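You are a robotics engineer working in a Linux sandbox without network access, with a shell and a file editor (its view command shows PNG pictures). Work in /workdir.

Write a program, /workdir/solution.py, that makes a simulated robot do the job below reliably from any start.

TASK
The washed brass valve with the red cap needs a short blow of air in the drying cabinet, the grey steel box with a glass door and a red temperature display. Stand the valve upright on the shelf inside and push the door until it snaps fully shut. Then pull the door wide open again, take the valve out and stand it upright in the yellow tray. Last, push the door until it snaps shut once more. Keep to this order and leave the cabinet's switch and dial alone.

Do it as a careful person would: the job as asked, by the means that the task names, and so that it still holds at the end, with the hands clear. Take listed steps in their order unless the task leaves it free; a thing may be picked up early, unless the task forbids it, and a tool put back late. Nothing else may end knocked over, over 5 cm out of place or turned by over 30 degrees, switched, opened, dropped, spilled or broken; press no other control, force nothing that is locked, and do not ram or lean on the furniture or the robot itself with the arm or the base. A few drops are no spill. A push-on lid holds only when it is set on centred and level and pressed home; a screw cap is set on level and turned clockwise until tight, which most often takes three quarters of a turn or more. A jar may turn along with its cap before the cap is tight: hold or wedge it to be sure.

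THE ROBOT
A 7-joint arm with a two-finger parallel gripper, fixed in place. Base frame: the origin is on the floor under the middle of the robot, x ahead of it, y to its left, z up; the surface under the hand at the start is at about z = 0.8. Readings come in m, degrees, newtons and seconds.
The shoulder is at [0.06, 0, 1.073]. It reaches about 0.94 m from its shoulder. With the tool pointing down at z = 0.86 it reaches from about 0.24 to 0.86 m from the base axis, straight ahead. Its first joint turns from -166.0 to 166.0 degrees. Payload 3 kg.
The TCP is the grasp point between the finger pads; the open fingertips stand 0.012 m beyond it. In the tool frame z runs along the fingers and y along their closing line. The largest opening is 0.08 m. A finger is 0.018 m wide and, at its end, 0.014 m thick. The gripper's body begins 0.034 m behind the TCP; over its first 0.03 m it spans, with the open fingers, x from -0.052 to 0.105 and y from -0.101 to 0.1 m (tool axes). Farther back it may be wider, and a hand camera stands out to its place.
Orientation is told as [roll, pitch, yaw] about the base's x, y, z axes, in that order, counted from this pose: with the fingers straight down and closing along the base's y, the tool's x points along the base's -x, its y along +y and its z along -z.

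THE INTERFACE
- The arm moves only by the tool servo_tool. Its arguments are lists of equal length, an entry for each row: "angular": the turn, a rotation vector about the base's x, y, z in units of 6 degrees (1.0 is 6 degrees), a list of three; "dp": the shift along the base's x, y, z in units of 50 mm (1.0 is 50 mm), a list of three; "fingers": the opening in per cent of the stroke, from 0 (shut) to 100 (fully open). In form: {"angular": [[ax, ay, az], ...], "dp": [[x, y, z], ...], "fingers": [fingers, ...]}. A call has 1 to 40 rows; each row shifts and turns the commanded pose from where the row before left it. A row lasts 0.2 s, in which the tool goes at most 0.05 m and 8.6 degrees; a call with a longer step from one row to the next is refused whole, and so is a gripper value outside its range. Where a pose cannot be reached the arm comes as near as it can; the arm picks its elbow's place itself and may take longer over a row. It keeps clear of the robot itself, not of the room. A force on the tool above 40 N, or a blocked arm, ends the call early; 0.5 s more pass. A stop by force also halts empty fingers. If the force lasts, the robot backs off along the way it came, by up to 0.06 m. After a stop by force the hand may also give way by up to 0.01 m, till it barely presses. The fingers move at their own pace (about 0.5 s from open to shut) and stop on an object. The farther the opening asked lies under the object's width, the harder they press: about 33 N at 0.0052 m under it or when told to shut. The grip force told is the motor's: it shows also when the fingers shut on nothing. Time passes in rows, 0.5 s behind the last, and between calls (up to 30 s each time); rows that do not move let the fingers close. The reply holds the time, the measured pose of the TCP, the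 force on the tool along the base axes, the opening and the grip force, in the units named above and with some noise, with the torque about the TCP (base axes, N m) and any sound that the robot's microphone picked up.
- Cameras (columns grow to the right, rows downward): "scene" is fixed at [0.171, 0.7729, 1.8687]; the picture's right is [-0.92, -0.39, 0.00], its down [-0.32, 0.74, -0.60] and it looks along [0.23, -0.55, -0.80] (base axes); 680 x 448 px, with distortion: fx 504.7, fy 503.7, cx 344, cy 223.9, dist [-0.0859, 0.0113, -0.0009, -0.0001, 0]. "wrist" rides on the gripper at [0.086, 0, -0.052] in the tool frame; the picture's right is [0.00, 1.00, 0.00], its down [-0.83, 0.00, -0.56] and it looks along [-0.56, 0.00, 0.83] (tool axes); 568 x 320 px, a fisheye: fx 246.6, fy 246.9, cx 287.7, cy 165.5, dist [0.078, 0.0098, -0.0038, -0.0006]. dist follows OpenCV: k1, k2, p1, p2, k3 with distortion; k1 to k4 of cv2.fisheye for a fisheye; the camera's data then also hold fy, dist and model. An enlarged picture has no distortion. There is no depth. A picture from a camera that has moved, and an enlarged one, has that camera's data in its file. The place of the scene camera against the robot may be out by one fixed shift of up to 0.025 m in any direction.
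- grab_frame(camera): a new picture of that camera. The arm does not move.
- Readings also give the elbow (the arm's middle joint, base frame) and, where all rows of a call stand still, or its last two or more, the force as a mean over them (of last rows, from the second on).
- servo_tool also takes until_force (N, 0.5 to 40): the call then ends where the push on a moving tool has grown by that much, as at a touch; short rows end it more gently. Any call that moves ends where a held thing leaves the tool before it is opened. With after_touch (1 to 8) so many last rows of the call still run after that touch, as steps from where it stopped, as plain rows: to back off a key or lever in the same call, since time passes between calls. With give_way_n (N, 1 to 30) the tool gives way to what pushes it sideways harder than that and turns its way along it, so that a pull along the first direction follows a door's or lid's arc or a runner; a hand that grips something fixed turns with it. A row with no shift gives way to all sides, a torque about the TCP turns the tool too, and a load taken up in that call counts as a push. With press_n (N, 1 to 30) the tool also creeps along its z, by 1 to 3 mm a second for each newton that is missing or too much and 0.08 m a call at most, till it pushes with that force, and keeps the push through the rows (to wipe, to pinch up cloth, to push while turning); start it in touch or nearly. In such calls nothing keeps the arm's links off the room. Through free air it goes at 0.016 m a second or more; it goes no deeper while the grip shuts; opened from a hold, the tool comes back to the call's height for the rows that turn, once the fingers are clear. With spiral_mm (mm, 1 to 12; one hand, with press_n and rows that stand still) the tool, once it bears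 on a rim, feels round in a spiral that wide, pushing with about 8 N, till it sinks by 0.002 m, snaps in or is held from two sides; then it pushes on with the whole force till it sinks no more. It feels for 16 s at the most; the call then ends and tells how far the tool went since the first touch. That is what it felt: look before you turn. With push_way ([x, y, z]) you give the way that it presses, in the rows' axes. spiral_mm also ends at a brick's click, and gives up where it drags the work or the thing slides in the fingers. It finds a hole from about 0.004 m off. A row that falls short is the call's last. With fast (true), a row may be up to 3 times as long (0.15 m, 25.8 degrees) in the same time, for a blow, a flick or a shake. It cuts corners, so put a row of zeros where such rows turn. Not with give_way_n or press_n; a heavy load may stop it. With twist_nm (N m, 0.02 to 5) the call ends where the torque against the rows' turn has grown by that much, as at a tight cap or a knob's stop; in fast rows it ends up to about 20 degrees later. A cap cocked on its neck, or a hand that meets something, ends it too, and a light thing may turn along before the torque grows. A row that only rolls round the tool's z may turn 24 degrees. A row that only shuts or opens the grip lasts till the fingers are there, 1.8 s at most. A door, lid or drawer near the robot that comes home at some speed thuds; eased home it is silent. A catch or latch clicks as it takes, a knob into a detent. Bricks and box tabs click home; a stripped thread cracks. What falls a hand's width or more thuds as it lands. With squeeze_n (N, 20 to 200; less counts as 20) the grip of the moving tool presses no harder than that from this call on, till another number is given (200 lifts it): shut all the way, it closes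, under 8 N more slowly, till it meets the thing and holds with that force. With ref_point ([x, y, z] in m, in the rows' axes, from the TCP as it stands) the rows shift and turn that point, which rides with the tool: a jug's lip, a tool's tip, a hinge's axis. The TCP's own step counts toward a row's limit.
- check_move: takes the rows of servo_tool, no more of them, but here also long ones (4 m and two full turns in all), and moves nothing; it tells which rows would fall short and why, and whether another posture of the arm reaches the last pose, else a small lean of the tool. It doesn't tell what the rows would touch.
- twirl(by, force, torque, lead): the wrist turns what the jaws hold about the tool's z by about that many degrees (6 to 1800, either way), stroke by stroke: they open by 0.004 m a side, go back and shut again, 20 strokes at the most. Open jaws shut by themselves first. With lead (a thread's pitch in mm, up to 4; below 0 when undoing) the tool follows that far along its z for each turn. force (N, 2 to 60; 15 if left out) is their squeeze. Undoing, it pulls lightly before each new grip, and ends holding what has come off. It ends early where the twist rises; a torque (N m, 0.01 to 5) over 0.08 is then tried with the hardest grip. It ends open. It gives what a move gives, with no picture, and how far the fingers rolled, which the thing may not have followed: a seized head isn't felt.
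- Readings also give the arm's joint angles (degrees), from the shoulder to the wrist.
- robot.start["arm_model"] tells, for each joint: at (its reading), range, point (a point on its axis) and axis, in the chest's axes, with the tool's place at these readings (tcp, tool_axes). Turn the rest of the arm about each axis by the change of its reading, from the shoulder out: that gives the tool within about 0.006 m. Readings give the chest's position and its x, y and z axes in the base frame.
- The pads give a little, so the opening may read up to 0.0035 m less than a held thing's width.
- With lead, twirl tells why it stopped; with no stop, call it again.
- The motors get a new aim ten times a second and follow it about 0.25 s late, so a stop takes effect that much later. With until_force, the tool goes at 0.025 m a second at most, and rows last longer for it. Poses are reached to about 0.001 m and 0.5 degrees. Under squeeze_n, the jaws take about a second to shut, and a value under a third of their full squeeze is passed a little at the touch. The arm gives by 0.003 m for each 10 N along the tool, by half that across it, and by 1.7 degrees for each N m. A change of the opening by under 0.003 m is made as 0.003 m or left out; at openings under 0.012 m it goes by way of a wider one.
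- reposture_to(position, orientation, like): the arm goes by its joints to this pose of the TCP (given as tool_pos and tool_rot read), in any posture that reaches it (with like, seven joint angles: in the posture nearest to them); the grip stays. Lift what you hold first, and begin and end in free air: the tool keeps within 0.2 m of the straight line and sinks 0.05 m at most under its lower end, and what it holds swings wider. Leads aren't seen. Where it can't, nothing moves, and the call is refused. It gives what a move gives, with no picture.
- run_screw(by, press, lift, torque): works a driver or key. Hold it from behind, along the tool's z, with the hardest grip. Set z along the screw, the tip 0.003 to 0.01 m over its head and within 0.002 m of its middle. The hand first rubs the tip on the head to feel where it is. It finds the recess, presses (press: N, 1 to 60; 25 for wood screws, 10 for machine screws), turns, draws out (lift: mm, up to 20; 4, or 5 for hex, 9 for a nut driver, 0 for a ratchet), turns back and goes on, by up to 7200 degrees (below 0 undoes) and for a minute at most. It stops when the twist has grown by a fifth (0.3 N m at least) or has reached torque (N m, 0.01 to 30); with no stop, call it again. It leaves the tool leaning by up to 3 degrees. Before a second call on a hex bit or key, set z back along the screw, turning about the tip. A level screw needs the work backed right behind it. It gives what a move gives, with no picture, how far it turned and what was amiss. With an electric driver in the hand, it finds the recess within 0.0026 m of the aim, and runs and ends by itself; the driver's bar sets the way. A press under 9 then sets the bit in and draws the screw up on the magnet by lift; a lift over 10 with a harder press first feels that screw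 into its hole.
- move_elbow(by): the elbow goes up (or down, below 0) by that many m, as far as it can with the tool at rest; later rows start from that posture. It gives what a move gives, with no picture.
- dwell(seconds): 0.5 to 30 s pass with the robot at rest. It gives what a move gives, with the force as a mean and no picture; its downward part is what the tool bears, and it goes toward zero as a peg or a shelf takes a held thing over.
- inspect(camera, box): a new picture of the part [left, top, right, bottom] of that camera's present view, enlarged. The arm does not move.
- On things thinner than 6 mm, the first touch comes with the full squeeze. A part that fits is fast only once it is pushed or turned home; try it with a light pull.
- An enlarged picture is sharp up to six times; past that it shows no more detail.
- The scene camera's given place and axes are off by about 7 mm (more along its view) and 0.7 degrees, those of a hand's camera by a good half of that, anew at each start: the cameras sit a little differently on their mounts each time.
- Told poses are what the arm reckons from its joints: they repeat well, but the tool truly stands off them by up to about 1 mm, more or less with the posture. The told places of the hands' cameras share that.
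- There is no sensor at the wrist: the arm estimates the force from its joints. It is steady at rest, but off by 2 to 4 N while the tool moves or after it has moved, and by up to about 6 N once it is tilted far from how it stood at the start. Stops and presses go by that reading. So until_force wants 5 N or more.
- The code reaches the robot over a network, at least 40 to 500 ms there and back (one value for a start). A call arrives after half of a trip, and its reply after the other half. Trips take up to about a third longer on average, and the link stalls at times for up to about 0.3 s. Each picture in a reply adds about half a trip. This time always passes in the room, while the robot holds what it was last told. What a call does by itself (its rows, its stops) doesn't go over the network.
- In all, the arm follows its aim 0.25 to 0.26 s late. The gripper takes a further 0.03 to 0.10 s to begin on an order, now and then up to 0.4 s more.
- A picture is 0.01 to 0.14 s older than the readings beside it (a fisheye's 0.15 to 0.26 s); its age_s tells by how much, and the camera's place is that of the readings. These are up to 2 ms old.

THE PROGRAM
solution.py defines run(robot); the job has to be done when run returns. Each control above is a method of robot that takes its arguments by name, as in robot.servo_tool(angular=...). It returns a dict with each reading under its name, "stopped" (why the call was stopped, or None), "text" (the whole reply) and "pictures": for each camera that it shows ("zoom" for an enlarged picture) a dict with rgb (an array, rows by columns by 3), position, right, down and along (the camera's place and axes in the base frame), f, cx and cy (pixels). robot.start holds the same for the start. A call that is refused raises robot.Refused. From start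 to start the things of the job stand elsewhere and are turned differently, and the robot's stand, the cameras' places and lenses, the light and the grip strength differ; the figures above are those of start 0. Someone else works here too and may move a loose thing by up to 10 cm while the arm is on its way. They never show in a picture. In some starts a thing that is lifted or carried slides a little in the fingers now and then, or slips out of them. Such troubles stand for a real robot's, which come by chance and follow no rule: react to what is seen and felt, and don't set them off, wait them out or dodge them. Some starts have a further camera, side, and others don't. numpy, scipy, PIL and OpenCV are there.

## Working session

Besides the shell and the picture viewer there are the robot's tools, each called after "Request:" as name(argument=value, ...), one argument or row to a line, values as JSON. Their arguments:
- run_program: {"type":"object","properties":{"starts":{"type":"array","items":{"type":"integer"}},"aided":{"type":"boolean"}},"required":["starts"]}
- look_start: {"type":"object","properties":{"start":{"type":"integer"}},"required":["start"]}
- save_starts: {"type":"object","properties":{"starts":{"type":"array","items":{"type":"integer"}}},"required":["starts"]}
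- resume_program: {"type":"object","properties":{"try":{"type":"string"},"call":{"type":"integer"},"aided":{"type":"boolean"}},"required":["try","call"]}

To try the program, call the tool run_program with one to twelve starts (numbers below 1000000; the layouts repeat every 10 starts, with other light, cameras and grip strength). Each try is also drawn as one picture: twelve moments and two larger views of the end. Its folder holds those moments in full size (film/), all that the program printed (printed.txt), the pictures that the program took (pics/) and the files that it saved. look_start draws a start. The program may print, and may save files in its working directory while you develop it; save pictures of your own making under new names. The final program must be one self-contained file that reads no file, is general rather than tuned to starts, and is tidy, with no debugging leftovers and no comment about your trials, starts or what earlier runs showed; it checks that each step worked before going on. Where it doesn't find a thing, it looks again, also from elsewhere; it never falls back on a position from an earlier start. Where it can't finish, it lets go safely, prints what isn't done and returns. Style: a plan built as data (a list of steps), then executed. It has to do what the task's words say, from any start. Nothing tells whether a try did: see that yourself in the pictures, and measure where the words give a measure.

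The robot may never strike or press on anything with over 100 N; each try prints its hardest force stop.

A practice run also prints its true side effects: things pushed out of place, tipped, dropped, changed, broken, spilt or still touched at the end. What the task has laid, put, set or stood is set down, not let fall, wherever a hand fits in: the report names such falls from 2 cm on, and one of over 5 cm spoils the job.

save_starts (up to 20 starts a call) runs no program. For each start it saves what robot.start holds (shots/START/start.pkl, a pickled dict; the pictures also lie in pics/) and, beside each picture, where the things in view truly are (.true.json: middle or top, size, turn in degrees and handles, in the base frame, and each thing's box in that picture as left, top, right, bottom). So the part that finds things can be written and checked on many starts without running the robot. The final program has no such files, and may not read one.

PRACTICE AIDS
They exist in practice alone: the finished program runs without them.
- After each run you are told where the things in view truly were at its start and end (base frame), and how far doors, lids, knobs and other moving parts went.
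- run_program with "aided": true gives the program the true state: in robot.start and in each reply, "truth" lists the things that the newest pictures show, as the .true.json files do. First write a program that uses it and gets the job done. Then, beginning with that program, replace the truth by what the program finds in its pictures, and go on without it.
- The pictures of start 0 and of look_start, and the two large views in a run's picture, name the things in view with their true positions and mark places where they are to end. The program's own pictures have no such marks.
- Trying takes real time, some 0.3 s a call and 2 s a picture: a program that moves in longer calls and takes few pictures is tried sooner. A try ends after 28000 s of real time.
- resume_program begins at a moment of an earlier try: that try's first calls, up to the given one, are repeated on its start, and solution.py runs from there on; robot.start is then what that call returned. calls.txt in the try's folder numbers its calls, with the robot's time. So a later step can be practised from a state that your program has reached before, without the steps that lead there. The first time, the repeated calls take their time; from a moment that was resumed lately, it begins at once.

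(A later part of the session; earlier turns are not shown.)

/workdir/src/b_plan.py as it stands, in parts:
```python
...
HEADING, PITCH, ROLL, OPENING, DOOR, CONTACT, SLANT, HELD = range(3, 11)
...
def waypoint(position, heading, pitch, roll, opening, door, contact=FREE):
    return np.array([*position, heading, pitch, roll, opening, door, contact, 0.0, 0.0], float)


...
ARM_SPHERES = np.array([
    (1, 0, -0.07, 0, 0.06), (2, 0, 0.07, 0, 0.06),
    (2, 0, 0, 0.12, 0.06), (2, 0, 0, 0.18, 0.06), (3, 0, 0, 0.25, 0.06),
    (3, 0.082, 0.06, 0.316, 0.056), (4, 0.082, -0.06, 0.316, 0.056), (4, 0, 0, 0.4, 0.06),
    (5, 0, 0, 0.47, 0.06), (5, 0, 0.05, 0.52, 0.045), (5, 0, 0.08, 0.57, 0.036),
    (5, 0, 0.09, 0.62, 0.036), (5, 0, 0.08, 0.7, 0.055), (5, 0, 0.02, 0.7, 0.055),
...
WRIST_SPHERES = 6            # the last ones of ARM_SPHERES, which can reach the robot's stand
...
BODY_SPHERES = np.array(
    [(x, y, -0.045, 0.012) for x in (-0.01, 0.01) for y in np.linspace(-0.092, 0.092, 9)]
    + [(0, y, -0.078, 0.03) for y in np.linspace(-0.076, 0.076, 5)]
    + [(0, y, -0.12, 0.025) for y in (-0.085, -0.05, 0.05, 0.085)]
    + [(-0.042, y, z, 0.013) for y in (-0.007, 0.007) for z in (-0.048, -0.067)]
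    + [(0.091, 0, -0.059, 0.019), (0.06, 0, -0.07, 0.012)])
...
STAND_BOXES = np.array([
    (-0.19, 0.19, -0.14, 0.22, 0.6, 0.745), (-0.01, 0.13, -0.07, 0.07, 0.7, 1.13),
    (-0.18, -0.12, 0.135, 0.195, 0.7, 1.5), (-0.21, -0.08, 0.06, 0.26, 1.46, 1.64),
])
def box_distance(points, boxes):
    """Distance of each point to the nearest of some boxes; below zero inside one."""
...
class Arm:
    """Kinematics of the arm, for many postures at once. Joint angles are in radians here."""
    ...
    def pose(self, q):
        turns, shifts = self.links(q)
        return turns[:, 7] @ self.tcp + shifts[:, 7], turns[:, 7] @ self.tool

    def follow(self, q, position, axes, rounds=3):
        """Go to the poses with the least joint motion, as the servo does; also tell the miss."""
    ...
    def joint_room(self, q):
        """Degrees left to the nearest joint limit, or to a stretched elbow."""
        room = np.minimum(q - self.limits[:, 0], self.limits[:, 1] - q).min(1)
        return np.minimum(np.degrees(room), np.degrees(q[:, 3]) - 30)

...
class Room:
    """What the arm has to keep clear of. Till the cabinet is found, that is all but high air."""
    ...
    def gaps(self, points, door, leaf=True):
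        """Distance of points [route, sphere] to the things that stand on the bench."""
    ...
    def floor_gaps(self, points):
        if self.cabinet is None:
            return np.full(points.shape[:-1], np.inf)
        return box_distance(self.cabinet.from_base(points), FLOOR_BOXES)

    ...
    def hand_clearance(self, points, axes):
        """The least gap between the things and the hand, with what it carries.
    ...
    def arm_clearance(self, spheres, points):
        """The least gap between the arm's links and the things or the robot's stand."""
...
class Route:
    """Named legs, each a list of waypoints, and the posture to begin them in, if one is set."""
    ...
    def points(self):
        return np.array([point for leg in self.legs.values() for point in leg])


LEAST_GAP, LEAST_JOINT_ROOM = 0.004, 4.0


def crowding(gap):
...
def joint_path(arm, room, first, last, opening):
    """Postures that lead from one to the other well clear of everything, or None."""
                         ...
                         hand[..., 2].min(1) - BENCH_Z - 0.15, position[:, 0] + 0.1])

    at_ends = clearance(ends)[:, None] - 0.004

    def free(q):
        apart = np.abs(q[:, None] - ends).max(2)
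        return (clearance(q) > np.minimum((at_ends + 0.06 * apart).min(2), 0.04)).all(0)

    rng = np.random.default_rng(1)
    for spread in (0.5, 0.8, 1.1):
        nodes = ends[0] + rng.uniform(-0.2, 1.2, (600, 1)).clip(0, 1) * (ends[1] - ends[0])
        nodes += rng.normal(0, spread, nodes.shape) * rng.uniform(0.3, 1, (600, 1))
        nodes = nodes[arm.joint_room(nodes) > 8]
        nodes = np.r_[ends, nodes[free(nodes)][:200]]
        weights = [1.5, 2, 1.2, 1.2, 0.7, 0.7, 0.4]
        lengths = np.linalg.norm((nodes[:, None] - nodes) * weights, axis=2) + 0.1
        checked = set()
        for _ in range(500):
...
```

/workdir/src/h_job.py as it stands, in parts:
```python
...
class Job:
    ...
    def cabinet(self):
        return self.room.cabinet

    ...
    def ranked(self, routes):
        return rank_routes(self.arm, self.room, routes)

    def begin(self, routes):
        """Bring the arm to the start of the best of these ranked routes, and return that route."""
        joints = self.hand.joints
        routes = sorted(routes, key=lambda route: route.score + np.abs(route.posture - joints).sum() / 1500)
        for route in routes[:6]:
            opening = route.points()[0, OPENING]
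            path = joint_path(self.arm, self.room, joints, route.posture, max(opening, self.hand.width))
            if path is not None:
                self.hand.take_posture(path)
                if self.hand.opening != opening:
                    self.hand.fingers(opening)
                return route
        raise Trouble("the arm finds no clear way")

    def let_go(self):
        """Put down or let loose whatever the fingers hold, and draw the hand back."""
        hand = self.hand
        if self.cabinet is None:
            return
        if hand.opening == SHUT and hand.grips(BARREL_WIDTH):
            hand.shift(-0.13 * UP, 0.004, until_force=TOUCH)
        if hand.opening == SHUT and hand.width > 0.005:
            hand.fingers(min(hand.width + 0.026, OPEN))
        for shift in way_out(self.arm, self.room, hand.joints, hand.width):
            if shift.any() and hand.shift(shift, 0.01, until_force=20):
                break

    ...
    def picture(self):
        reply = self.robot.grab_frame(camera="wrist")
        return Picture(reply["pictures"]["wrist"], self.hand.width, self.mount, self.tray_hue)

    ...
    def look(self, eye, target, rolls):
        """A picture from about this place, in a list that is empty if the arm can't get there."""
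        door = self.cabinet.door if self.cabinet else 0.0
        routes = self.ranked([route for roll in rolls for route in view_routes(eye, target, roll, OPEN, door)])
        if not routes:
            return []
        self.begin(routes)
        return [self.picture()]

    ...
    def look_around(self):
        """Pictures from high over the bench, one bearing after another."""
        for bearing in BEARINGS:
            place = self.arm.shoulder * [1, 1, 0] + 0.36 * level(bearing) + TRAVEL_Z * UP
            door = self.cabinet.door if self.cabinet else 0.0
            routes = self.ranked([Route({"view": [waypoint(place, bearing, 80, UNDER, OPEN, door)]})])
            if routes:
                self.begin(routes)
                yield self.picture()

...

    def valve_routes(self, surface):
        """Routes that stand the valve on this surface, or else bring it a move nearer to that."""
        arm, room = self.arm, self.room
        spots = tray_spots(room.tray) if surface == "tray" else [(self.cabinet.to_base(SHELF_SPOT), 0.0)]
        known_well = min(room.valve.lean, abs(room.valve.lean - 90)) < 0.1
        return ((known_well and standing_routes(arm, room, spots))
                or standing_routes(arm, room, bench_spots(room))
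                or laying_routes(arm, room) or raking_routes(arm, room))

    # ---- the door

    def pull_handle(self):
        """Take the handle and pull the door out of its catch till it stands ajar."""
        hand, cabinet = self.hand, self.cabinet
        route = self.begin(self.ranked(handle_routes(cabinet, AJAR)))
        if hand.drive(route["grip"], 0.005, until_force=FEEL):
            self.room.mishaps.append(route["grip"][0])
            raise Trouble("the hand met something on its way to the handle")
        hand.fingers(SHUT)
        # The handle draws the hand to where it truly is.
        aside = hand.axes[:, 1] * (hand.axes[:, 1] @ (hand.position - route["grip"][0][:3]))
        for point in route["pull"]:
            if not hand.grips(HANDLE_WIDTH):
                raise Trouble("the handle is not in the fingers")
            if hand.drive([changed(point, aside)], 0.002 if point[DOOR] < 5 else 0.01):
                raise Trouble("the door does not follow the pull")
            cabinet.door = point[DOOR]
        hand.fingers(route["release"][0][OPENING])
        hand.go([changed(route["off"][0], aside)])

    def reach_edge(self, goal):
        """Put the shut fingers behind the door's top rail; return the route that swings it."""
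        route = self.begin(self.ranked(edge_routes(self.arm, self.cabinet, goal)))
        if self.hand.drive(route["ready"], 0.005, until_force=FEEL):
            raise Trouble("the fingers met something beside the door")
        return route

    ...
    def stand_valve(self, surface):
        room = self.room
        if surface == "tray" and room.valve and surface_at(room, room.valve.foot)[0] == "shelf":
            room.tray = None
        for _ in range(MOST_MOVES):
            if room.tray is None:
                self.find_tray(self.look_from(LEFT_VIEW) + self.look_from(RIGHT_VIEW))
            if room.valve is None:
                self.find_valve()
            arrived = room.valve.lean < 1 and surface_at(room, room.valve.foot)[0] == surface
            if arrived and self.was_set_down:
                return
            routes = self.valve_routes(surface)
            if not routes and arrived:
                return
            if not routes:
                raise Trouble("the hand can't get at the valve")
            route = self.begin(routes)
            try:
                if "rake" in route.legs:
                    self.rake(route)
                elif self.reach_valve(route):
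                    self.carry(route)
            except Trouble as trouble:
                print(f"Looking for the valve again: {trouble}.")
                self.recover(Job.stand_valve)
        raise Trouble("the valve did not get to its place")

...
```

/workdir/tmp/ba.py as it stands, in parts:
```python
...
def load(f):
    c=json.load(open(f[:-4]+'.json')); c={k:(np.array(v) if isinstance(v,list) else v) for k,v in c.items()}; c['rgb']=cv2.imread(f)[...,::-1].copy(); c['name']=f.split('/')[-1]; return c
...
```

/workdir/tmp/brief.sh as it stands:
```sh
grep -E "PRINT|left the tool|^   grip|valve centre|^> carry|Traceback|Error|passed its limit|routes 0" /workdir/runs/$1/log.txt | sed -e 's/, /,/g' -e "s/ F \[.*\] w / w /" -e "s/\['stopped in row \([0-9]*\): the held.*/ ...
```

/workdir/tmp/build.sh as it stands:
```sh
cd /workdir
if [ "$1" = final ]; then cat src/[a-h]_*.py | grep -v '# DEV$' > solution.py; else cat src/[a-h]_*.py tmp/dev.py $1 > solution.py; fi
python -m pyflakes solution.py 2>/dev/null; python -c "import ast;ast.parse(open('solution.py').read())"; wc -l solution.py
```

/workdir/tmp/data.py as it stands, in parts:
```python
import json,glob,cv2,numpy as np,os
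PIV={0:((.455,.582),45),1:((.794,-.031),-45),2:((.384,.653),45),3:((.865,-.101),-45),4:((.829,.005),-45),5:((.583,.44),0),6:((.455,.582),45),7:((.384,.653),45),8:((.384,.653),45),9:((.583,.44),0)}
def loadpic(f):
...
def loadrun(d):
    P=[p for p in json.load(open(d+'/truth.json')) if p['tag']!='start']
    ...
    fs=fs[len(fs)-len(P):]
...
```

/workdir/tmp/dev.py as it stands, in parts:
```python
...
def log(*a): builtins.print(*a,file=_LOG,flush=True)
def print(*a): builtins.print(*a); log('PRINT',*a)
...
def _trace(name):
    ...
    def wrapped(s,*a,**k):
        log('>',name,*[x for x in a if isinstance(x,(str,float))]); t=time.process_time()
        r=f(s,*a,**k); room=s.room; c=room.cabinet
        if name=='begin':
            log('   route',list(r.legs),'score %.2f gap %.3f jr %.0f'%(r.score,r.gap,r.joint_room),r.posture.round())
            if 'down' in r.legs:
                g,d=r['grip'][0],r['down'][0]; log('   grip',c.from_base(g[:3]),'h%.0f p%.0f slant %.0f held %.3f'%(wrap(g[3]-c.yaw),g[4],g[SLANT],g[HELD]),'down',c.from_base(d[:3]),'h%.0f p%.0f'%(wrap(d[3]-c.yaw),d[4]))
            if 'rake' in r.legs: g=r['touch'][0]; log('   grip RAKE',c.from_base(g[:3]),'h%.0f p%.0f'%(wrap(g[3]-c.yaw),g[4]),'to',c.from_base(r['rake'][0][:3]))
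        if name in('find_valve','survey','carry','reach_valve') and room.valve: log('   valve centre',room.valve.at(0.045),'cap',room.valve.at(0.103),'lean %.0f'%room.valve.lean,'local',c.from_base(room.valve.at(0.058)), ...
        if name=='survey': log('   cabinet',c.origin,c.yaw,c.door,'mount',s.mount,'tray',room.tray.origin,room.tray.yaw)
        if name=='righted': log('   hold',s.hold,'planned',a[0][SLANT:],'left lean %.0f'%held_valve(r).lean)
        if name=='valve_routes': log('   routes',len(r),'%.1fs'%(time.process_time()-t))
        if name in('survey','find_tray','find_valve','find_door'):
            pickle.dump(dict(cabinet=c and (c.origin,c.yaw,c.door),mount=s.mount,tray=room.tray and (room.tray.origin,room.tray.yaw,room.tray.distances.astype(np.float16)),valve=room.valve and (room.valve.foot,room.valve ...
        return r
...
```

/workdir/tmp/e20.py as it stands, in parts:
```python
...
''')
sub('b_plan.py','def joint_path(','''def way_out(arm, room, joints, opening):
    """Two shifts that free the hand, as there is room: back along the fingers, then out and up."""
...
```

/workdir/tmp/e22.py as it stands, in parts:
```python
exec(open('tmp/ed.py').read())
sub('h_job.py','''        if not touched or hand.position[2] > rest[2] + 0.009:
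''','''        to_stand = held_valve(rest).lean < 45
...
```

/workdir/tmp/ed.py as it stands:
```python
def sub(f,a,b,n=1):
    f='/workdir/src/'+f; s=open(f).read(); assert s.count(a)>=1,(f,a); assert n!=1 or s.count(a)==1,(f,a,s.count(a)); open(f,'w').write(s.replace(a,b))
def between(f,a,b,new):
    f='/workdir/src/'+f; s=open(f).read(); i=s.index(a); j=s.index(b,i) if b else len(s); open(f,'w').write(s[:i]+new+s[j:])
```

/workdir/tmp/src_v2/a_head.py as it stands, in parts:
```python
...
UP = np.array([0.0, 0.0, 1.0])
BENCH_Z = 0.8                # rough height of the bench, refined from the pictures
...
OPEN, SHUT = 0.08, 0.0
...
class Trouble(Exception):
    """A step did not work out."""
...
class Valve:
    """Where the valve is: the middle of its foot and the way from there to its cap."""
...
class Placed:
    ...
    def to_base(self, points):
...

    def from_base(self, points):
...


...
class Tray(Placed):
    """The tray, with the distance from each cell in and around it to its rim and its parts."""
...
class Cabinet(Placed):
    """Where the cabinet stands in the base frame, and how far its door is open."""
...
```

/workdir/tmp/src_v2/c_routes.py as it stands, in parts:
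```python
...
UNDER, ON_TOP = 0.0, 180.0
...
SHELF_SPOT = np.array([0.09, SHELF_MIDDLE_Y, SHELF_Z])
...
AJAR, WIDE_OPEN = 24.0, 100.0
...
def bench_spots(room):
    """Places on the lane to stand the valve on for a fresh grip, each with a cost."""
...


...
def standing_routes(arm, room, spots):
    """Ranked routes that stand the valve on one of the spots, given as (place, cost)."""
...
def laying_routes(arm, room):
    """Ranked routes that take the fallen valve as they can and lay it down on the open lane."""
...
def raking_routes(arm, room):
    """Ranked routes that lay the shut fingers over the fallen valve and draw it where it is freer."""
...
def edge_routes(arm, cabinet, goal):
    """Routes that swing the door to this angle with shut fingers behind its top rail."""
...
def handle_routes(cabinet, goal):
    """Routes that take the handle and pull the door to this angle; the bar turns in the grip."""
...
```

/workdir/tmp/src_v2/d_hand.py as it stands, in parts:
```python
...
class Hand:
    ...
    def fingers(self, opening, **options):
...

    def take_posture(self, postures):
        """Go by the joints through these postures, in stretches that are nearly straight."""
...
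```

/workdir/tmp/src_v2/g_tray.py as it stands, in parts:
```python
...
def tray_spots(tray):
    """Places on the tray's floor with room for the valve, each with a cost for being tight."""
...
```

```bash
cd /workdir; sh tmp/brief.sh 013_start116; echo; sh tmp/brief.sh 013_start115; python - <<'EOF'
import json
P=json.load(open('runs/013_start116/truth.json'))
last=None
for p in P:
    for t in p['truth']:
        if t['name']=='setting cap':
            if t.get('now')!=last: print(p['n'],p['tag'],t); last=t.get('now')
EOF
```

```text
   valve lean 0 local [-0.2126 -0.2917  0.058 ] way -45
   grip [-0.2141 -0.2942  0.0718] h60 p15 slant 15 held 0.071 down [ 0.09  -0.18   0.157] h12 p15
  #37 t 69.1 [0.5006,0.3616,0.9063] [0.7,75.3,-118.4] w 0.0 22.9 [8,17,24,139,145,50,8] V [0.508,0.448,0.817] tilt 90 cap [0.503,0.506,0.817]  LEFT row 8
PRINT Looking for the valve again: the valve is not in the fingers.
   valve lean 90 local [-0.0467 -0.1205  0.017 ] way 50
   grip [-0.0717 -0.1508  0.0197] h50 p64 slant -26 held 0.020 down [-0.125 -0.24   0.02 ] h90 p64
   valve lean 90 local [-0.1242 -0.2015  0.017 ] way 92
   grip [-0.1247 -0.1877  0.0199] h92 p105 slant 15 held 0.071 down [ 0.09  -0.18   0.157] h12 p15
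  #93 t 167.9 [0.4926,0.3669,0.8916] [0.0,42.5,-93.9] w 0.0 24.6 [28,16,9,131,85,28,54] V [0.491,0.438,0.817] tilt 91 cap [0.488,0.495,0.816]  LEFT row 16
PRINT Looking for the valve again: the valve is not in the fingers.
   valve lean 90 local [-0.0666 -0.1172  0.017 ] way 50
   grip [-0.0749 -0.1272  0.02  ] h-130 p90 slant 180 held 0.045 down [-0.125 -0.18   0.02 ] h-135 p90
   valve lean 90 local [-0.1159 -0.1707  0.017 ] way 46
   grip [-0.1064 -0.1608  0.0199] h46 p105 slant 15 held 0.071 down [-0.125 -0.28   0.071] h-48 p15
   valve lean 0 local [-0.1252 -0.2798  0.0572] way -45
   grip [-0.1275 -0.2815  0.071 ] h36 p15 slant 15 held 0.071 down [ 0.09  -0.18   0.157] h12 p15
   valve lean 0 local [ 0.0875 -0.1803  0.1432] way -45
   grip [ 0.0851 -0.1808  0.1579] h12 p33 slant 33 held 0.071 down [-0.1769 -0.626   0.075 ] h12 p33
  #279 t 520.3 [0.4924,0.3697,0.8942] [0.5,57.3,-122.6] w 0.0 23.6 [99,27,-58,136,143,40,43] V [0.511,0.42,0.822] tilt 87 cap [0.531,0.474,0.825]  LEFT row 14
PRINT Looking for the valve again: the valve is not in the fingers.
   valve lean 90 local [-0.0621 -0.1533  0.017 ] way 22
   grip [-0.0741 -0.1582  0.02  ] h-158 p90 slant 180 held 0.045 down [-0.125 -0.24   0.02 ] h-135 p90
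   valve lean 90 local [-0.1156 -0.2311  0.017 ] way 46
   grip [-0.106  -0.2212  0.0199] h46 p105 slant 15 held 0.071 down [-0.1755 -0.706   0.075 ] h-96 p15
PRINT All steps are done.

   valve lean 0 local [-0.1173 -0.3278  0.058 ] way -0
   grip [-0.1192 -0.3257  0.0718] h-48 p15 slant 15 held 0.071 down [ 0.09  -0.18   0.157] h-12 p15
   valve lean 0 local [ 0.0887 -0.1803  0.1432] way -0
   grip [ 0.086  -0.1797  0.1575] h-12 p25 slant 25 held 0.071 down [ 0.0156 -0.9227  0.075 ] h-72 p25
  #133 t 255.1 [0.4216,0.2582,0.9606] [-0.1,65.2,168.4] w 0.0 27.4 [53,-8,-2,156,-100,55,-34] V [0.51,0.159,0.833] tilt 76 cap [0.554,0.125,0.847]  LEFT row 12
PRINT Looking for the valve again: the valve is not in the fingers.
   valve lean 90 local [-0.0443 -0.3285  0.017 ] way -12
   grip [-0.057  -0.3258  0.02  ] h168 p90 slant 180 held 0.045 down [-0.125 -0.24   0.02 ] h-135 p90
PRINT stand the valve in the tray: the arm finds no clear way
   valve lean 90 local [-0.1151 -0.2316  0.017 ] way 47
   grip [-0.1057 -0.2209  0.0197] h67 p115 slant 25 held 0.071 down [ 0.0361 -0.9694  0.075 ] h-60 p25
PRINT All steps are done.
17 look_from/look {'name': 'setting cap', 'centre': [0.512, 0.226, 0.903], 'handles': [[0.512, 0.226, 0.91]], 'moves': 'turns', 'axis': [0.0, 0.0, -1.0], 'pivot': [0.512, 0.226, 0.89], 'now': 0.0, 'shut_open': [0.0, 180.0]}
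284 look_closely/look {'name': 'setting cap', 'centre': [0.535, 0.469, 0.817], 'handles': [[0.538, 0.476, 0.817]], 'moves': 'turns', 'axis': [-0.39, -0.92, 0.0], 'pivot': [0.53, 0.457, 0.817], 'now': 23.8, 'shut_open': [0.0, 180.0]}
339 carry/watch_load {'name': 'setting cap', 'centre': [0.535, 0.381, 0.817], 'handles': [[0.535, 0.389, 0.816]], 'moves': 'turns', 'axis': [0.03, -1.0, 0.01], 'pivot': [0.535, 0.369, 0.817], 'now': 27.9, 'shut_open': [0.0, 180.0]}
```

```bash
cd /workdir && n=$(grep -n "no clear way" runs/013_start115/log.txt | cut -d: -f1); sed -n "$((n-14)),$((n+10))p" runs/013_start115/log.txt | cut -c1-200; ls runs/013_start115/*.pkl
```

```text
  #176 t 329.3 [0.3956, 0.1883, 1.1274] [0.0, 0.9, 0.1] F [-0.7, -2.9, 1.2] w 0.0799 0.1 [69, -37, -33, 140, -20, 75, 47] V [0.458, 0.197, 0.817] tilt 91 cap [0.498, 0.238, 0.816] 
  #177 t 331.3 [0.4075, 0.2662, 1.0784] [-0.1, 6.2, -52.4] F [-0.2, -1.4, 0.9] w 0.0799 0.0 [51, -20, -15, 138, 1, 61, 89] V [0.458, 0.197, 0.817] tilt 91 cap [0.498, 0.238, 0.816] 
   route ['view'] score 0.27 gap 0.053 jr 31 [ 49. -20. -13. 138.   2.  61.  88.]
  #178 picture look_closely/look V [0.458, 0.197, 0.817] tilt 91 cap [0.498, 0.238, 0.816] [99.3]
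> begin
  #179 t 333.8 [0.3618, 0.2196, 1.1382] [2.0, 1.8, -26.3] F [-0.2, 0.0, 1.7] w 0.0799 0.0 [73, -41, -31, 141, -18, 74, 79] V [0.458, 0.197, 0.817] tilt 91 cap [0.498, 0.238, 0.816] 
  #180 t 335.8 [0.3519, 0.1986, 1.0931] [-0.1, 3.4, 0.3] F [-0.3, -1.8, 1.0] w 0.0799 0.1 [106, -68, -54, 143, -45, 92, 77] V [0.458, 0.197, 0.817] tilt 91 cap [0.498, 0.238, 0.816] 
   route ['view'] score 0.73 gap 0.149 jr 30 [104. -65. -53. 144. -43.  90.  75.]
  #181 picture look_closely/look V [0.458, 0.197, 0.817] tilt 91 cap [0.498, 0.238, 0.816] [99.3]
      dbg ('cap', array([-0.087, -0.201,  0.019]), array([0.6831, 0.7288, 0.0465]), 3, 1.01, 1.24)
   valve centre [0.4595 0.1984 0.817 ] cap [0.4991 0.2407 0.817 ] lean 90 local [-0.1155 -0.2315  0.017 ] way 47
> valve_routes tray
   routes 44 4.3s
> begin
PRINT stand the valve in the tray: the arm finds no clear way
> let_go
  #182 t 369.0 [0.3549, 0.1989, 1.1427] [0.0, 3.4, 0.2] F [-1.6, -0.2, 1.3] w 0.0799 0.1 [107, -66, -49, 137, -41, 97, 76] V [0.458, 0.197, 0.817] tilt 91 cap [0.498, 0.238, 0.816] 
> stand_valve tray
> find_valve
> begin
  #183 t 372.0 [0.4185, 0.1422, 1.0784] [0.0, 6.4, 52.7] F [-2.2, 0.7, -0.2] w 0.0799 0.1 [93, -53, -57, 139, -42, 87, 7] V [0.458, 0.197, 0.817] tilt 91 cap [0.498, 0.238, 0.816] 
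   route ['view'] score 0.16 gap 0.085 jr 36 [ 97. -57. -58. 138. -45.  90.  10.]
  #184 picture look_closely/look V [0.458, 0.197, 0.817] tilt 91 cap [0.498, 0.238, 0.816] [99.3]
> begin
  #185 t 374.9 [0.4077, 0.1982, 1.1281] [0.2, 0.8, -0.1] F [-1.4, 0.5, 0.0] w 0.0799 0.1 [72, -35, -36, 137, -20, 74, 47] V [0.458, 0.197, 0.817] tilt 91 cap [0.498, 0.238, 0.816] 
runs/013_start115/state_019_find_door.pkl
runs/013_start115/state_024_find_tray.pkl
runs/013_start115/state_024_survey.pkl
runs/013_start115/state_075_find_door.pkl
runs/013_start115/state_108_find_door.pkl
runs/013_start115/state_119_find_tray.pkl
runs/013_start115/state_150_find_valve.pkl
runs/013_start115/state_181_find_valve.pkl
runs/013_start115/state_189_find_valve.pkl
runs/013_start115/state_249_find_door.pkl
```

```bash
cd /workdir && cat tmp/scene.py | head -40; cat > tmp/j1.py <<'EOF'
import sys,pickle,time,numpy as np
src=''.join(open('src/'+f).read() for f in sorted(__import__('os').listdir('src')) if f.endswith('.py'))
class D:
    def append(s,x):pass
DEBUG=D(); exec(src)
np.set_printoptions(precision=3,suppress=True,linewidth=200)
start=pickle.load(open('shots/5/start.pkl','rb')); arm=Arm(start)
def load(f):
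    s=pickle.load(open(f,'rb'))
    return Room(Cabinet(*s['cabinet']),s['tray'] and Tray(s['tray'][0],s['tray'][1],s['tray'][2].astype(float)),s['valve'] and Valve(*s['valve']))
if __name__=='__main__':
    room=load('runs/013_start115/state_181_find_valve.pkl')
    joints=np.array([106,-68,-54,143,-45,92,77.])
    routes=standing_routes(arm,room,tray_spots(room.tray))
    routes=sorted(routes,key=lambda r:r.score+np.abs(r.posture-joints).sum()/1500)
    for r in routes[:12]:
        t=time.process_time(); p=joint_path(arm,room,joints,r.posture,0.08)
        print(round(r.score,2),r.posture.round(),room.cabinet.from_base(r.points()[0,:3]),r.points()[0,3:6],None if p is None else len(p),round(time.process_time()-t,1))
EOF
python tmp/j1.py
```

```text
import sys,pickle,time; sys.path.insert(0,'tmp')
from data import *
DEBUG=[]
for f in('a_head','b_plan','c_routes','e_see','f_valve','g_tray'): exec(open(f'src/{f}.py').read())
np.set_printoptions(precision=3,suppress=True,linewidth=170)
arm=Arm(pickle.load(open('shots/3/start.pkl','rb')))
def scenes():
    if not os.path.exists('tmp/scenes.pkl'):
        F=pickle.load(open('tmp/fits.pkl','rb')); S={}
        for d in RUNS[:10]:
            P=loadrun(d); c=Cabinet(*F[d][:2],100); G=[Picture(p['pic'],p['width'],F[d][2]) for p in P]; tags=[p['tag'] for p in P]
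            V=[G[k] for k in ((3,5,tags.index('tray'),tags.index('tray2')) if 'tray' in tags else (1,3,5))]
            T=map_tray(V,fit_tray(V,Placed(c.to_base([-0.12,-0.45,0]),c.yaw+90),0.6,90))
            v=[thing(p,'relief valve') for p in P if thing(p,'relief valve')][0]
            S[layout(d)]=(c.origin,c.yaw,T.origin,T.yaw,T.distances,np.array(v['centre'])-0.045*UP)
        pickle.dump(S,open('tmp/scenes.pkl','wb'))
    return {k:Room(Cabinet(s[0],s[1],100.),Tray(*s[2:5]),Valve(s[5])) for k,s in sorted(pickle.load(open('tmp/scenes.pkl','rb')).items())}
def rep(n,rs,t,f):
    print('  ',n,len(rs),'%.1fs'%(time.time()-t),*(('score %.2f gap %.3f jr %.0f'%(rs[0].score,rs[0].gap,rs[0].joint_room),f(rs[0]),rs[0].posture.round()) if rs else ['NONE']),flush=True)
def desc(c): return lambda r:'grip h%.0f p%.0f held %.3f | down h%.0f at %s | travel %.3f hop %.3f'%(wrap(r['grip'][0][3]-c.yaw),r['grip'][0][4],r['grip'][0][HELD],wrap(r['down'][0][3]-c.yaw),c.from_base(r['down'][0][:3]),r['along'][-1][2]-.871,r['near'][-1][2]-.871)
def trace(room,r,only=0.03):
    c=room.cabinet; q=np.radians([r.posture]); P=[(n,p) for n,l in r.legs.items() for p in l]
    for (_,a),(n,b) in zip(P[:1]+P,P):
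        worst=[9,9,999]
        for p in np.linspace(a,b,12):
            p[CONTACT]=b[CONTACT]; q,_=arm.follow(q,p[None,:3],tool_axes(p[None]),2); S=arm.spheres(q)
            g=np.minimum(room.gaps(S,p[None,DOOR]),room.floor_gaps(S))[0]-ARM_SPHERES[:,4]
            worst=np.minimum(worst,[room.hand_clearance(p[None],tool_axes(p[None]))[0],room.arm_clearance(S,p[None])[0],arm.joint_room(q)[0]])
        print('      %-8s'%n,c.from_base(b[:3]),'h%.0f p%.0f'%(b[3]-c.yaw,b[4]),'hand %.3f arm %.3f jr %.0f'%tuple(worst),'sph',g.argmin(),g.min().round(3),np.degrees(q[0]).round())
2.98 [112.  62. -90. 127.  52.  77. 106.] [-0.102 -0.212  0.139] [ 66.856 105.    180.   ] None 6.6
3.05 [112.  67. -92. 127.  56.  81. 103.] [-0.102 -0.212  0.139] [ 66.856 105.    180.   ] None 6.3
3.3 [112.  62. -90. 127.  52.  77. 106.] [-0.102 -0.212  0.139] [ 66.856 105.    180.   ] None 6.3
3.3 [112.  62. -90. 127.  52.  77. 106.] [-0.102 -0.212  0.139] [ 66.856 105.    180.   ] None 6.5
3.32 [112.  67. -92. 127.  56.  81. 103.] [-0.102 -0.212  0.139] [ 66.856 105.    180.   ] None 6.3
3.35 [112.  62. -90. 127.  52.  77. 106.] [-0.102 -0.212  0.139] [ 66.856 105.    180.   ] None 6.3
3.35 [112.  62. -90. 127.  52.  77. 106.] [-0.102 -0.212  0.139] [ 66.856 105.    180.   ] None 6.6
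3.13 [ -38.   52.   84.  119.  -55.   93. -176.] [-0.099 -0.205  0.136] [ 66.856 115.    180.   ] None 8.3
3.38 [112.  62. -90. 127.  52.  77. 106.] [-0.102 -0.212  0.139] [ 66.856 105.    180.   ] None 6.3
3.4 [112.  67. -92. 127.  56.  81. 103.] [-0.102 -0.212  0.139] [ 66.856 105.    180.   ] None 6.6
3.41 [112.  62. -90. 127.  52.  77. 106.] [-0.102 -0.212  0.139] [ 66.856 105.    180.   ] None 6.7
3.42 [112.  67. -92. 127.  56.  81. 103.] [-0.102 -0.212  0.139] [ 66.856 105.    180.   ] None 6.6
```

```bash
cd /workdir && cat > tmp/j2.py <<'EOF'
exec(open('tmp/j1.py').read().split("if __name__")[0])
room=load('runs/013_start115/state_181_find_valve.pkl')
first=np.array([106,-68,-54,143,-45,92,77.])
routes=standing_routes(arm,room,tray_spots(room.tray))
print(sorted({tuple(r.posture.round(-1)) for r in routes}))
for last in ([112,62,-90,127,52,77,106.],[-38,52,84,119,-55,93,-176.]):
    last=min(routes,key=lambda r:np.abs(r.posture-last).max()).posture
    ends=np.radians([first,last]); door=room.cabinet.door; opening=0.08
    def clearance(q):
        position, axes = arm.pose(q)
        points = np.tile(waypoint(UP, 0, 0, 0, opening, door), (len(q), 1))
        points[:, :3] = position
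        spheres = arm.spheres(q)
        hand = position[:, None] + BODY_SPHERES[:, :3] @ axes.transpose(0, 2, 1)
        hand = np.concatenate([hand, position[:, None]], 1)
        own = np.linalg.norm(hand[:, :, None] - spheres[:, None, :-WRIST_SPHERES], axis=-1)
        return np.array([room.hand_clearance(points, axes),
                         room.arm_clearance(spheres, points), own.min((1, 2)) - 0.06,
                         hand[..., 2].min(1) - BENCH_Z - 0.15, position[:, 0] + 0.1])
    print(clearance(ends).T, room.cabinet.from_base(arm.spheres(ends)[1,[5,6,7,12]]))
    at_ends = clearance(ends)[:, None] - 0.004
    def free(q):
        apart = np.abs(q[:, None] - ends).max(2)
        return (clearance(q) > np.minimum((at_ends + 0.06 * apart).min(2), 0.04)).all(0)
    rng=np.random.default_rng(1)
    for spread in (0.5,0.8,1.1):
        nodes = ends[0] + rng.uniform(-0.2, 1.2, (600, 1)).clip(0, 1) * (ends[1] - ends[0])
        nodes += rng.normal(0, spread, nodes.shape) * rng.uniform(0.3, 1, (600, 1))
        nodes = nodes[arm.joint_room(nodes) > 8]; n0=len(nodes)
        nodes=nodes[free(nodes)][:200]
        t=time.process_time()
        print(spread,n0,len(nodes),[sum(free(np.linspace(e,n,int(np.abs(e-n).max()/0.04)+2)).all() for n in nodes) for e in ends],time.process_time()-t)
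    t=time.process_time(); free(np.tile(ends,(2000,1))); print('4000:',time.process_time()-t)
    t=time.process_time(); free(np.tile(ends,(20,1))); print('40:',time.process_time()-t)
EOF
python tmp/j2.py; n=$(grep -n "no clear way" runs/013_start115/log.txt | cut -d: -f1); sed -n "$((n+22)),$((n+36))p" runs/013_start115/log.txt | cut -c1-170
```

```text
[(np.float64(-70.0), np.float64(-50.0), np.float64(90.0), np.float64(130.0), np.float64(50.0), np.float64(70.0), np.float64(110.0)), (np.float64(-50.0), np.float64(50.0), np.float64(80.0), np.float64(120.0), np.float64(-40.0), np.float64(80.0), np.float64(-150.0)), (np.float64(-40.0), np.float64(50.0), np.float64(80.0), np.float64(120.0), np.float64(-60.0), np.float64(90.0), np.float64(-180.0)), (np.float64(20.0), np.float64(10.0), np.float64(10.0), np.float64(130.0), np.float64(-0.0), np.float64(60.0), np.float64(-180.0)), (np.float64(110.0), np.float64(60.0), np.float64(-90.0), np.float64(130.0), np.float64(50.0), np.float64(80.0), np.float64(110.0)), (np.float64(110.0), np.float64(70.0), np.float64(-90.0), np.float64(130.0), np.float64(60.0), np.float64(80.0), np.float64(100.0))]
[[ 0.15   0.163  0.102  0.145  0.454]
 [ 0.061  0.022  0.09  -0.011  0.582]] [[-0.564 -0.123  0.368]
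 [-0.543 -0.174  0.475]
 [-0.45  -0.092  0.429]
 [-0.158 -0.073  0.325]]
0.5 431 125 [np.int64(111), np.int64(0)] 0.7827176970000007
0.8 332 105 [np.int64(78), np.int64(0)] 0.6781950400000003
1.1 253 80 [np.int64(50), np.int64(0)] 0.5211854200000001
4000: 0.21035443199999992
40: 0.004478101000000123
[[ 0.15   0.163  0.102  0.145  0.454]
 [ 0.067  0.024  0.133 -0.014  0.584]] [[-0.3   -0.505  0.508]
 [-0.25  -0.561  0.414]
 [-0.179 -0.465  0.471]
 [-0.166 -0.174  0.363]]
0.5 533 200 [np.int64(163), np.int64(1)] 1.5262867079999998
0.8 444 138 [np.int64(95), np.int64(1)] 1.0829825470000003
1.1 363 106 [np.int64(68), np.int64(1)] 0.8107070449999991
4000: 0.17936917900000005
40: 0.0038477810000010493
> begin
  #190 t 404.4 [0.5312, 0.2092, 1.1819] [-7.5, -15.7, 30.7] F [-1.8, -1.5, -0.4] w 0.0799 0.1 [49, -19, -21, 126, -16, 57, 6] V [0.458, 0.197, 0.817] tilt 91 cap [0.498, 
  #191 t 406.4 [0.4779, 0.2194, 1.168] [-16.6, 19.8, 79.8] F [-0.3, 0.1, 1.3] w 0.0799 0.0 [42, -15, -4, 123, -27, 77, -38] V [0.458, 0.197, 0.817] tilt 91 cap [0.498, 0.
  #192 t 408.5 [0.4329, 0.2178, 1.1789] [25.1, 41.8, 141.3] F [-0.5, -1.0, 0.6] w 0.0799 0.1 [32, -11, 16, 119, -37, 98, -82] V [0.458, 0.197, 0.817] tilt 91 cap [0.498, 
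  #193 t 410.9 [0.445, 0.2546, 1.0949] [27.3, -10.4, 144.1] F [-2.3, 2.4, -0.4] w 0.0799 0.1 [-19, 5, 54, 109, -3, 97, -110] V [0.458, 0.197, 0.817] tilt 91 cap [0.498, 0
  #194 t 413.5 [0.373, 0.2015, 0.9919] [-3.7, -38.6, -126.0] F [-1.6, 1.5, 1.9] w 0.0799 0.0 [-51, 25, 92, 129, -23, 94, -175] V [0.458, 0.197, 0.817] tilt 91 cap [0.498,
  #195 t 415.2 [0.4853, 0.2339, 0.9359] [-0.2, -25.1, -112.8] F [-2.4, -0.4, 1.4] w 0.0799 0.1 [-38, 50, 83, 118, -54, 92, -177] V [0.458, 0.197, 0.817] tilt 91 cap [0.49
   route ['view', 'ready', 'grip', 'lift', 'out', 'along', 'near', 'over', 'down', 'release', 'back'] score 3.00 gap 0.011 jr 9 [ -38.   52.   84.  119.  -55.   93. -176.
   grip [-0.1057 -0.2209  0.0197] h67 p115 slant 25 held 0.071 down [ 0.0361 -0.9694  0.075 ] h-60 p25
> reach_valve
  #196 picture reach_valve/follow_valve V [0.458, 0.197, 0.817] tilt 91 cap [0.498, 0.238, 0.816] [99.3]
      dbg ('there', 1.0, 1.0)
  #197 t 419.8 [0.485, 0.2342, 0.8557] [-0.2, -24.9, -112.8] F [-0.4, -1.3, 0.3] w 0.0799 0.0 [-33, 55, 74, 120, -61, 86, -174] V [0.458, 0.197, 0.817] tilt 91 cap [0.498
  #198 picture reach_valve/follow_valve V [0.458, 0.197, 0.817] tilt 91 cap [0.498, 0.238, 0.816] [99.3]
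      dbg ('there', 1.0, 0.95)
```

```bash
cd /workdir && cat > tmp/e23.py <<'EOF'
exec(open('tmp/ed.py').read())
between('b_plan.py','    rng = np.random.default_rng(1)\n',None,'''    def passable(a, b):
        return free(np.linspace(a, b, int(np.abs(a - b).max() / 0.04) + 2)).all()

    if passable(*ends):
        return np.degrees(ends)
    # A web of stops: the two ends with the hand raised, and postures strewn between them.
    rng = np.random.default_rng(1)
    for spread in (0.5, 0.8, 1.1):
        raised = np.repeat(ends, 20, axis=0)
        position, axes = arm.pose(raised)
        position += rng.uniform((-0.1, -0.1, 0.05), (0.1, 0.1, 0.3), position.shape)
        strewn = ends[0] + rng.uniform(-0.2, 1.2, (600, 1)).clip(0, 1) * (ends[1] - ends[0])
        strewn += rng.normal(0, spread, strewn.shape) * rng.uniform(0.3, 1, (600, 1))
        nodes = np.r_[arm.follow(raised, position, axes, 5)[0], strewn]
        nodes = np.r_[ends, nodes[(arm.joint_room(nodes) > 8) & free(nodes)][:230]]
        lengths = np.linalg.norm((nodes[:, None] - nodes) * JOINT_WEIGHTS, axis=2) + 0.1
        for k, reach in product((0, 1), (0.12, 0.3, 0.6)):
            ways = nodes - ends[k]
            blocked = ~free(ends[k] + ways * reach / np.abs(ways).max(1, keepdims=True).clip(reach))
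            lengths[k, blocked] = lengths[blocked, k] = 0
        checked = set()
        for _ in range(500):
            before = dijkstra(lengths, indices=1, return_predecessors=True)[1]
            if before[0] < 0:
                break
            stops = [0]
            while stops[-1] != 1:
                stops.append(before[stops[-1]])
            for a, b in zip(stops, stops[1:]):
                if (a, b) not in checked and not passable(nodes[a], nodes[b]):
                    lengths[a, b] = lengths[b, a] = 0
                    break
                checked.add((a, b))
            else:
                return np.degrees(nodes[stops])
    return None


''')
sub('b_plan.py','LEAST_GAP, LEAST_JOINT_ROOM = 0.004, 4.0\n','LEAST_GAP, LEAST_JOINT_ROOM = 0.004, 4.0\nJOINT_WEIGHTS = np.array([1.5, 2.0, 1.2, 1.2, 0.7, 0.7, 0.4])\n')
between('h_job.py','    def begin(self','    def let_go','''    def begin(self, routes):
        """Bring the arm to the start of the best of these ranked routes; return it, or None."""
        hand, out_of_reach = self.hand, []
        for route in sorted(routes, key=lambda r: r.score + np.abs(r.posture - hand.joints).sum() / 1500):
            if len(out_of_reach) < 4 and all(np.abs(route.posture - q).max() > 15 for q in out_of_reach):
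                opening = route.points()[0, OPENING]
                path = joint_path(self.arm, self.room, hand.joints, route.posture, max(opening, hand.width))
                if path is not None:
                    hand.take_posture(path)
                    if hand.opening != opening:
                        hand.fingers(opening)
                    return route
                out_of_reach.append(route.posture)
        return None

''')
sub('h_job.py','''        if not routes:
            return []
        self.begin(routes)
        return [self.picture()]''','''        return [self.picture()] if self.begin(routes) else []''')
sub('h_job.py','''            routes = self.ranked([Route({"view": [waypoint(place, bearing, 80, UNDER, OPEN, door)]})])
            if routes:
                self.begin(routes)
                yield''','''            view = waypoint(place, bearing, 80, UNDER, OPEN, door)
            if self.begin(self.ranked([Route({"view": [view]})])):
                yield''')
between('h_job.py','    def valve_routes','    # ---- the door','''    def valve_routes(self, surface):
        """Families of routes that stand the valve on this surface, or bring it nearer to that."""
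        arm, room = self.arm, self.room
        spots = tray_spots(room.tray) if surface == "tray" else [(self.cabinet.to_base(SHELF_SPOT), 0.0)]
        if min(room.valve.lean, abs(room.valve.lean - 90)) < 0.1:     # it is known how it rests
            yield standing_routes(arm, room, spots)
        yield standing_routes(arm, room, bench_spots(room))
        yield laying_routes(arm, room)
        yield raking_routes(arm, room)

''')
sub('h_job.py','''            routes = self.valve_routes(surface)
            if not routes and arrived:
                return
            if not routes:
                raise Trouble("the hand can't get at the valve")
            route = self.begin(routes)
''','''            route = next(filter(None, map(self.begin, self.valve_routes(surface))), None)
            if route is None and arrived:
                return
            if route is None:
                raise Trouble("the hand can't get at the valve")
''')
sub('h_job.py','''        route = self.begin(self.ranked(handle_routes(cabinet, AJAR)))
''','''        route = self.begin(self.ranked(handle_routes(cabinet, AJAR)))
        if route is None:
            raise Trouble("the hand can't get at the handle")
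''')
sub('h_job.py','''        route = self.begin(self.ranked(edge_routes(self.arm, self.cabinet, goal)))
''','''        route = self.begin(self.ranked(edge_routes(self.arm, self.cabinet, goal)))
        if route is None:
            raise Trouble("the hand can't get at the door")
''')
s=open('tmp/dev.py').read()
s=s.replace("        if name=='begin':\n","        if name=='begin' and r is None: log('   routes 0' if not a[0] else '   NO WAY',len(a[0]))\n        elif name=='begin':\n").replace("        if name=='valve_routes': log('   routes',len(r),'%.1fs'%(time.process_time()-t))\n","")
open('tmp/dev.py','w').write(s)
s=open('tmp/brief.sh').read().replace('|routes 0','|NO WAY'); open('tmp/brief.sh','w').write(s)
EOF
python tmp/e23.py && python tmp/j1.py; sh tmp/build.sh
```

```text
2.98 [112.  62. -90. 127.  52.  77. 106.] [-0.102 -0.212  0.139] [ 66.856 105.    180.   ] None 0.2
3.05 [112.  67. -92. 127.  56.  81. 103.] [-0.102 -0.212  0.139] [ 66.856 105.    180.   ] None 0.2
3.3 [112.  62. -90. 127.  52.  77. 106.] [-0.102 -0.212  0.139] [ 66.856 105.    180.   ] None 0.2
3.3 [112.  62. -90. 127.  52.  77. 106.] [-0.102 -0.212  0.139] [ 66.856 105.    180.   ] None 0.2
3.32 [112.  67. -92. 127.  56.  81. 103.] [-0.102 -0.212  0.139] [ 66.856 105.    180.   ] None 0.2
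3.35 [112.  62. -90. 127.  52.  77. 106.] [-0.102 -0.212  0.139] [ 66.856 105.    180.   ] None 0.2
3.35 [112.  62. -90. 127.  52.  77. 106.] [-0.102 -0.212  0.139] [ 66.856 105.    180.   ] None 0.2
3.13 [ -38.   52.   84.  119.  -55.   93. -176.] [-0.099 -0.205  0.136] [ 66.856 115.    180.   ] None 9.2
3.38 [112.  62. -90. 127.  52.  77. 106.] [-0.102 -0.212  0.139] [ 66.856 105.    180.   ] None 0.2
3.4 [112.  67. -92. 127.  56.  81. 103.] [-0.102 -0.212  0.139] [ 66.856 105.    180.   ] None 0.2
3.41 [112.  62. -90. 127.  52.  77. 106.] [-0.102 -0.212  0.139] [ 66.856 105.    180.   ] None 0.2
3.42 [112.  67. -92. 127.  56.  81. 103.] [-0.102 -0.212  0.139] [ 66.856 105.    180.   ] None 0.2
2031 solution.py
```

```bash
cd /workdir && cat > tmp/j3.py <<'EOF'
s=open('tmp/j2.py').read().split("    rng=np.random")[0].replace("print(sorted({tuple(r.posture.round(-1)) for r in routes}))","")
exec(s+'''
    q=ends[1:]; pos,ax=arm.pose(q)
    for dz in (0,0.03,0.06,0.1,0.15,0.2):
        qq,miss=arm.follow(q,pos+dz*UP,ax,6); S=arm.spheres(qq)
        g=np.minimum(room.gaps(S,np.array([door])),room.floor_gaps(S))[0]-ARM_SPHERES[:,4]
        print(dz,np.degrees(qq[0]).round(),miss,clearance(qq).T,free(qq),arm.joint_room(qq),g.argmin(),g.min(),room.cabinet.from_base(S[0,g.argmin()]),(box_distance(S,STAND_BOXES[2:])[0]-0.015-ARM_SPHERES[:,4]).min())
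''')
EOF
python tmp/j3.py
```

```text
[[ 0.15   0.163  0.102  0.145  0.454]
 [ 0.061  0.022  0.09  -0.011  0.582]] [[-0.564 -0.123  0.368]
 [-0.543 -0.174  0.475]
 [-0.45  -0.092  0.429]
 [-0.158 -0.073  0.325]]
0 [112.  62. -90. 127.  52.  77. 106.] [0.] [[ 0.061  0.022  0.09  -0.011  0.582]] [ True] [13.432] 12 0.0246542689204216 [-0.158 -0.073  0.325] 0.021699833273887636
0.03 [113.  61. -94. 126.  49.  80. 106.] [0.] [[0.033 0.018 0.088 0.019 0.582]] [False] [13.101] 12 0.025150313675403595 [-0.159 -0.073  0.355] 0.01837192714214325
0.06 [114.  60. -97. 124.  46.  83. 106.] [0.] [[0.01  0.016 0.085 0.049 0.582]] [False] [12.748] 12 0.03106826514005661 [-0.159 -0.074  0.385] 0.016187714934349062
0.1 [ 115.   58. -101.  122.   43.   87.  107.] [0.] [[0.004 0.015 0.082 0.089 0.582]] [False] [12.21] 12 0.05257981240749359 [-0.16  -0.075  0.425] 0.014992462992668154
0.15 [ 115.   56. -106.  117.   39.   91.  108.] [0.] [[0.012 0.016 0.078 0.139 0.582]] [False] [11.338] 17 0.07265857446193695 [-0.089 -0.18   0.416] 0.015898543000221255
0.2 [ 115.   53. -109.  112.   35.   96.  109.] [0.] [[0.021 0.019 0.073 0.189 0.582]] [False] [10.216] 17 0.10275850284099579 [-0.089 -0.18   0.466] 0.019286068677902224
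[[ 0.15   0.163  0.102  0.145  0.454]
 [ 0.067  0.024  0.133 -0.014  0.584]] [[-0.3   -0.505  0.508]
 [-0.25  -0.561  0.414]
 [-0.179 -0.465  0.471]
 [-0.166 -0.174  0.363]]
0 [ -38.   52.   84.  119.  -55.   93. -176.] [0.] [[ 0.067  0.024  0.133 -0.014  0.584]] [ True] [33.459] 14 0.024422329664230344 [-0.057 -0.107  0.364] 0.15878397464752197
0.03 [ -40.   50.   87.  117.  -53.   96. -177.] [0.] [[0.038 0.032 0.13  0.016 0.584]] [False] [32.316] 15 0.031825792789459226 [-0.065 -0.125  0.354] 0.15705400943756104
0.06 [ -41.   49.   90.  116.  -51.   98. -178.] [0.] [[0.01  0.035 0.126 0.046 0.584]] [False] [31.103] 15 0.0351636603474617 [-0.065 -0.125  0.384] 0.1555495434999466
0.1 [ -43.   46.   94.  113.  -48.  102. -180.] [0.] [[-0.007  0.046  0.121  0.086  0.584]] [False] [29.352] 16 0.045652298510074615 [-0.072 -0.14   0.387] 0.1539289230108261
0.15 [ -44.   43.   97.  109.  -44.  106. -182.] [0.] [[0.004 0.058 0.114 0.136 0.584]] [False] [26.85] 17 0.057806579649448395 [-0.077 -0.154  0.406] 0.15256017684936524
0.2 [ -44.   39.  100.  104.  -41.  110. -185.] [0.] [[0.012 0.087 0.106 0.186 0.584]] [False] [23.824] 17 0.08735542583465576 [-0.077 -0.154  0.456] 0.1519734138250351
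```

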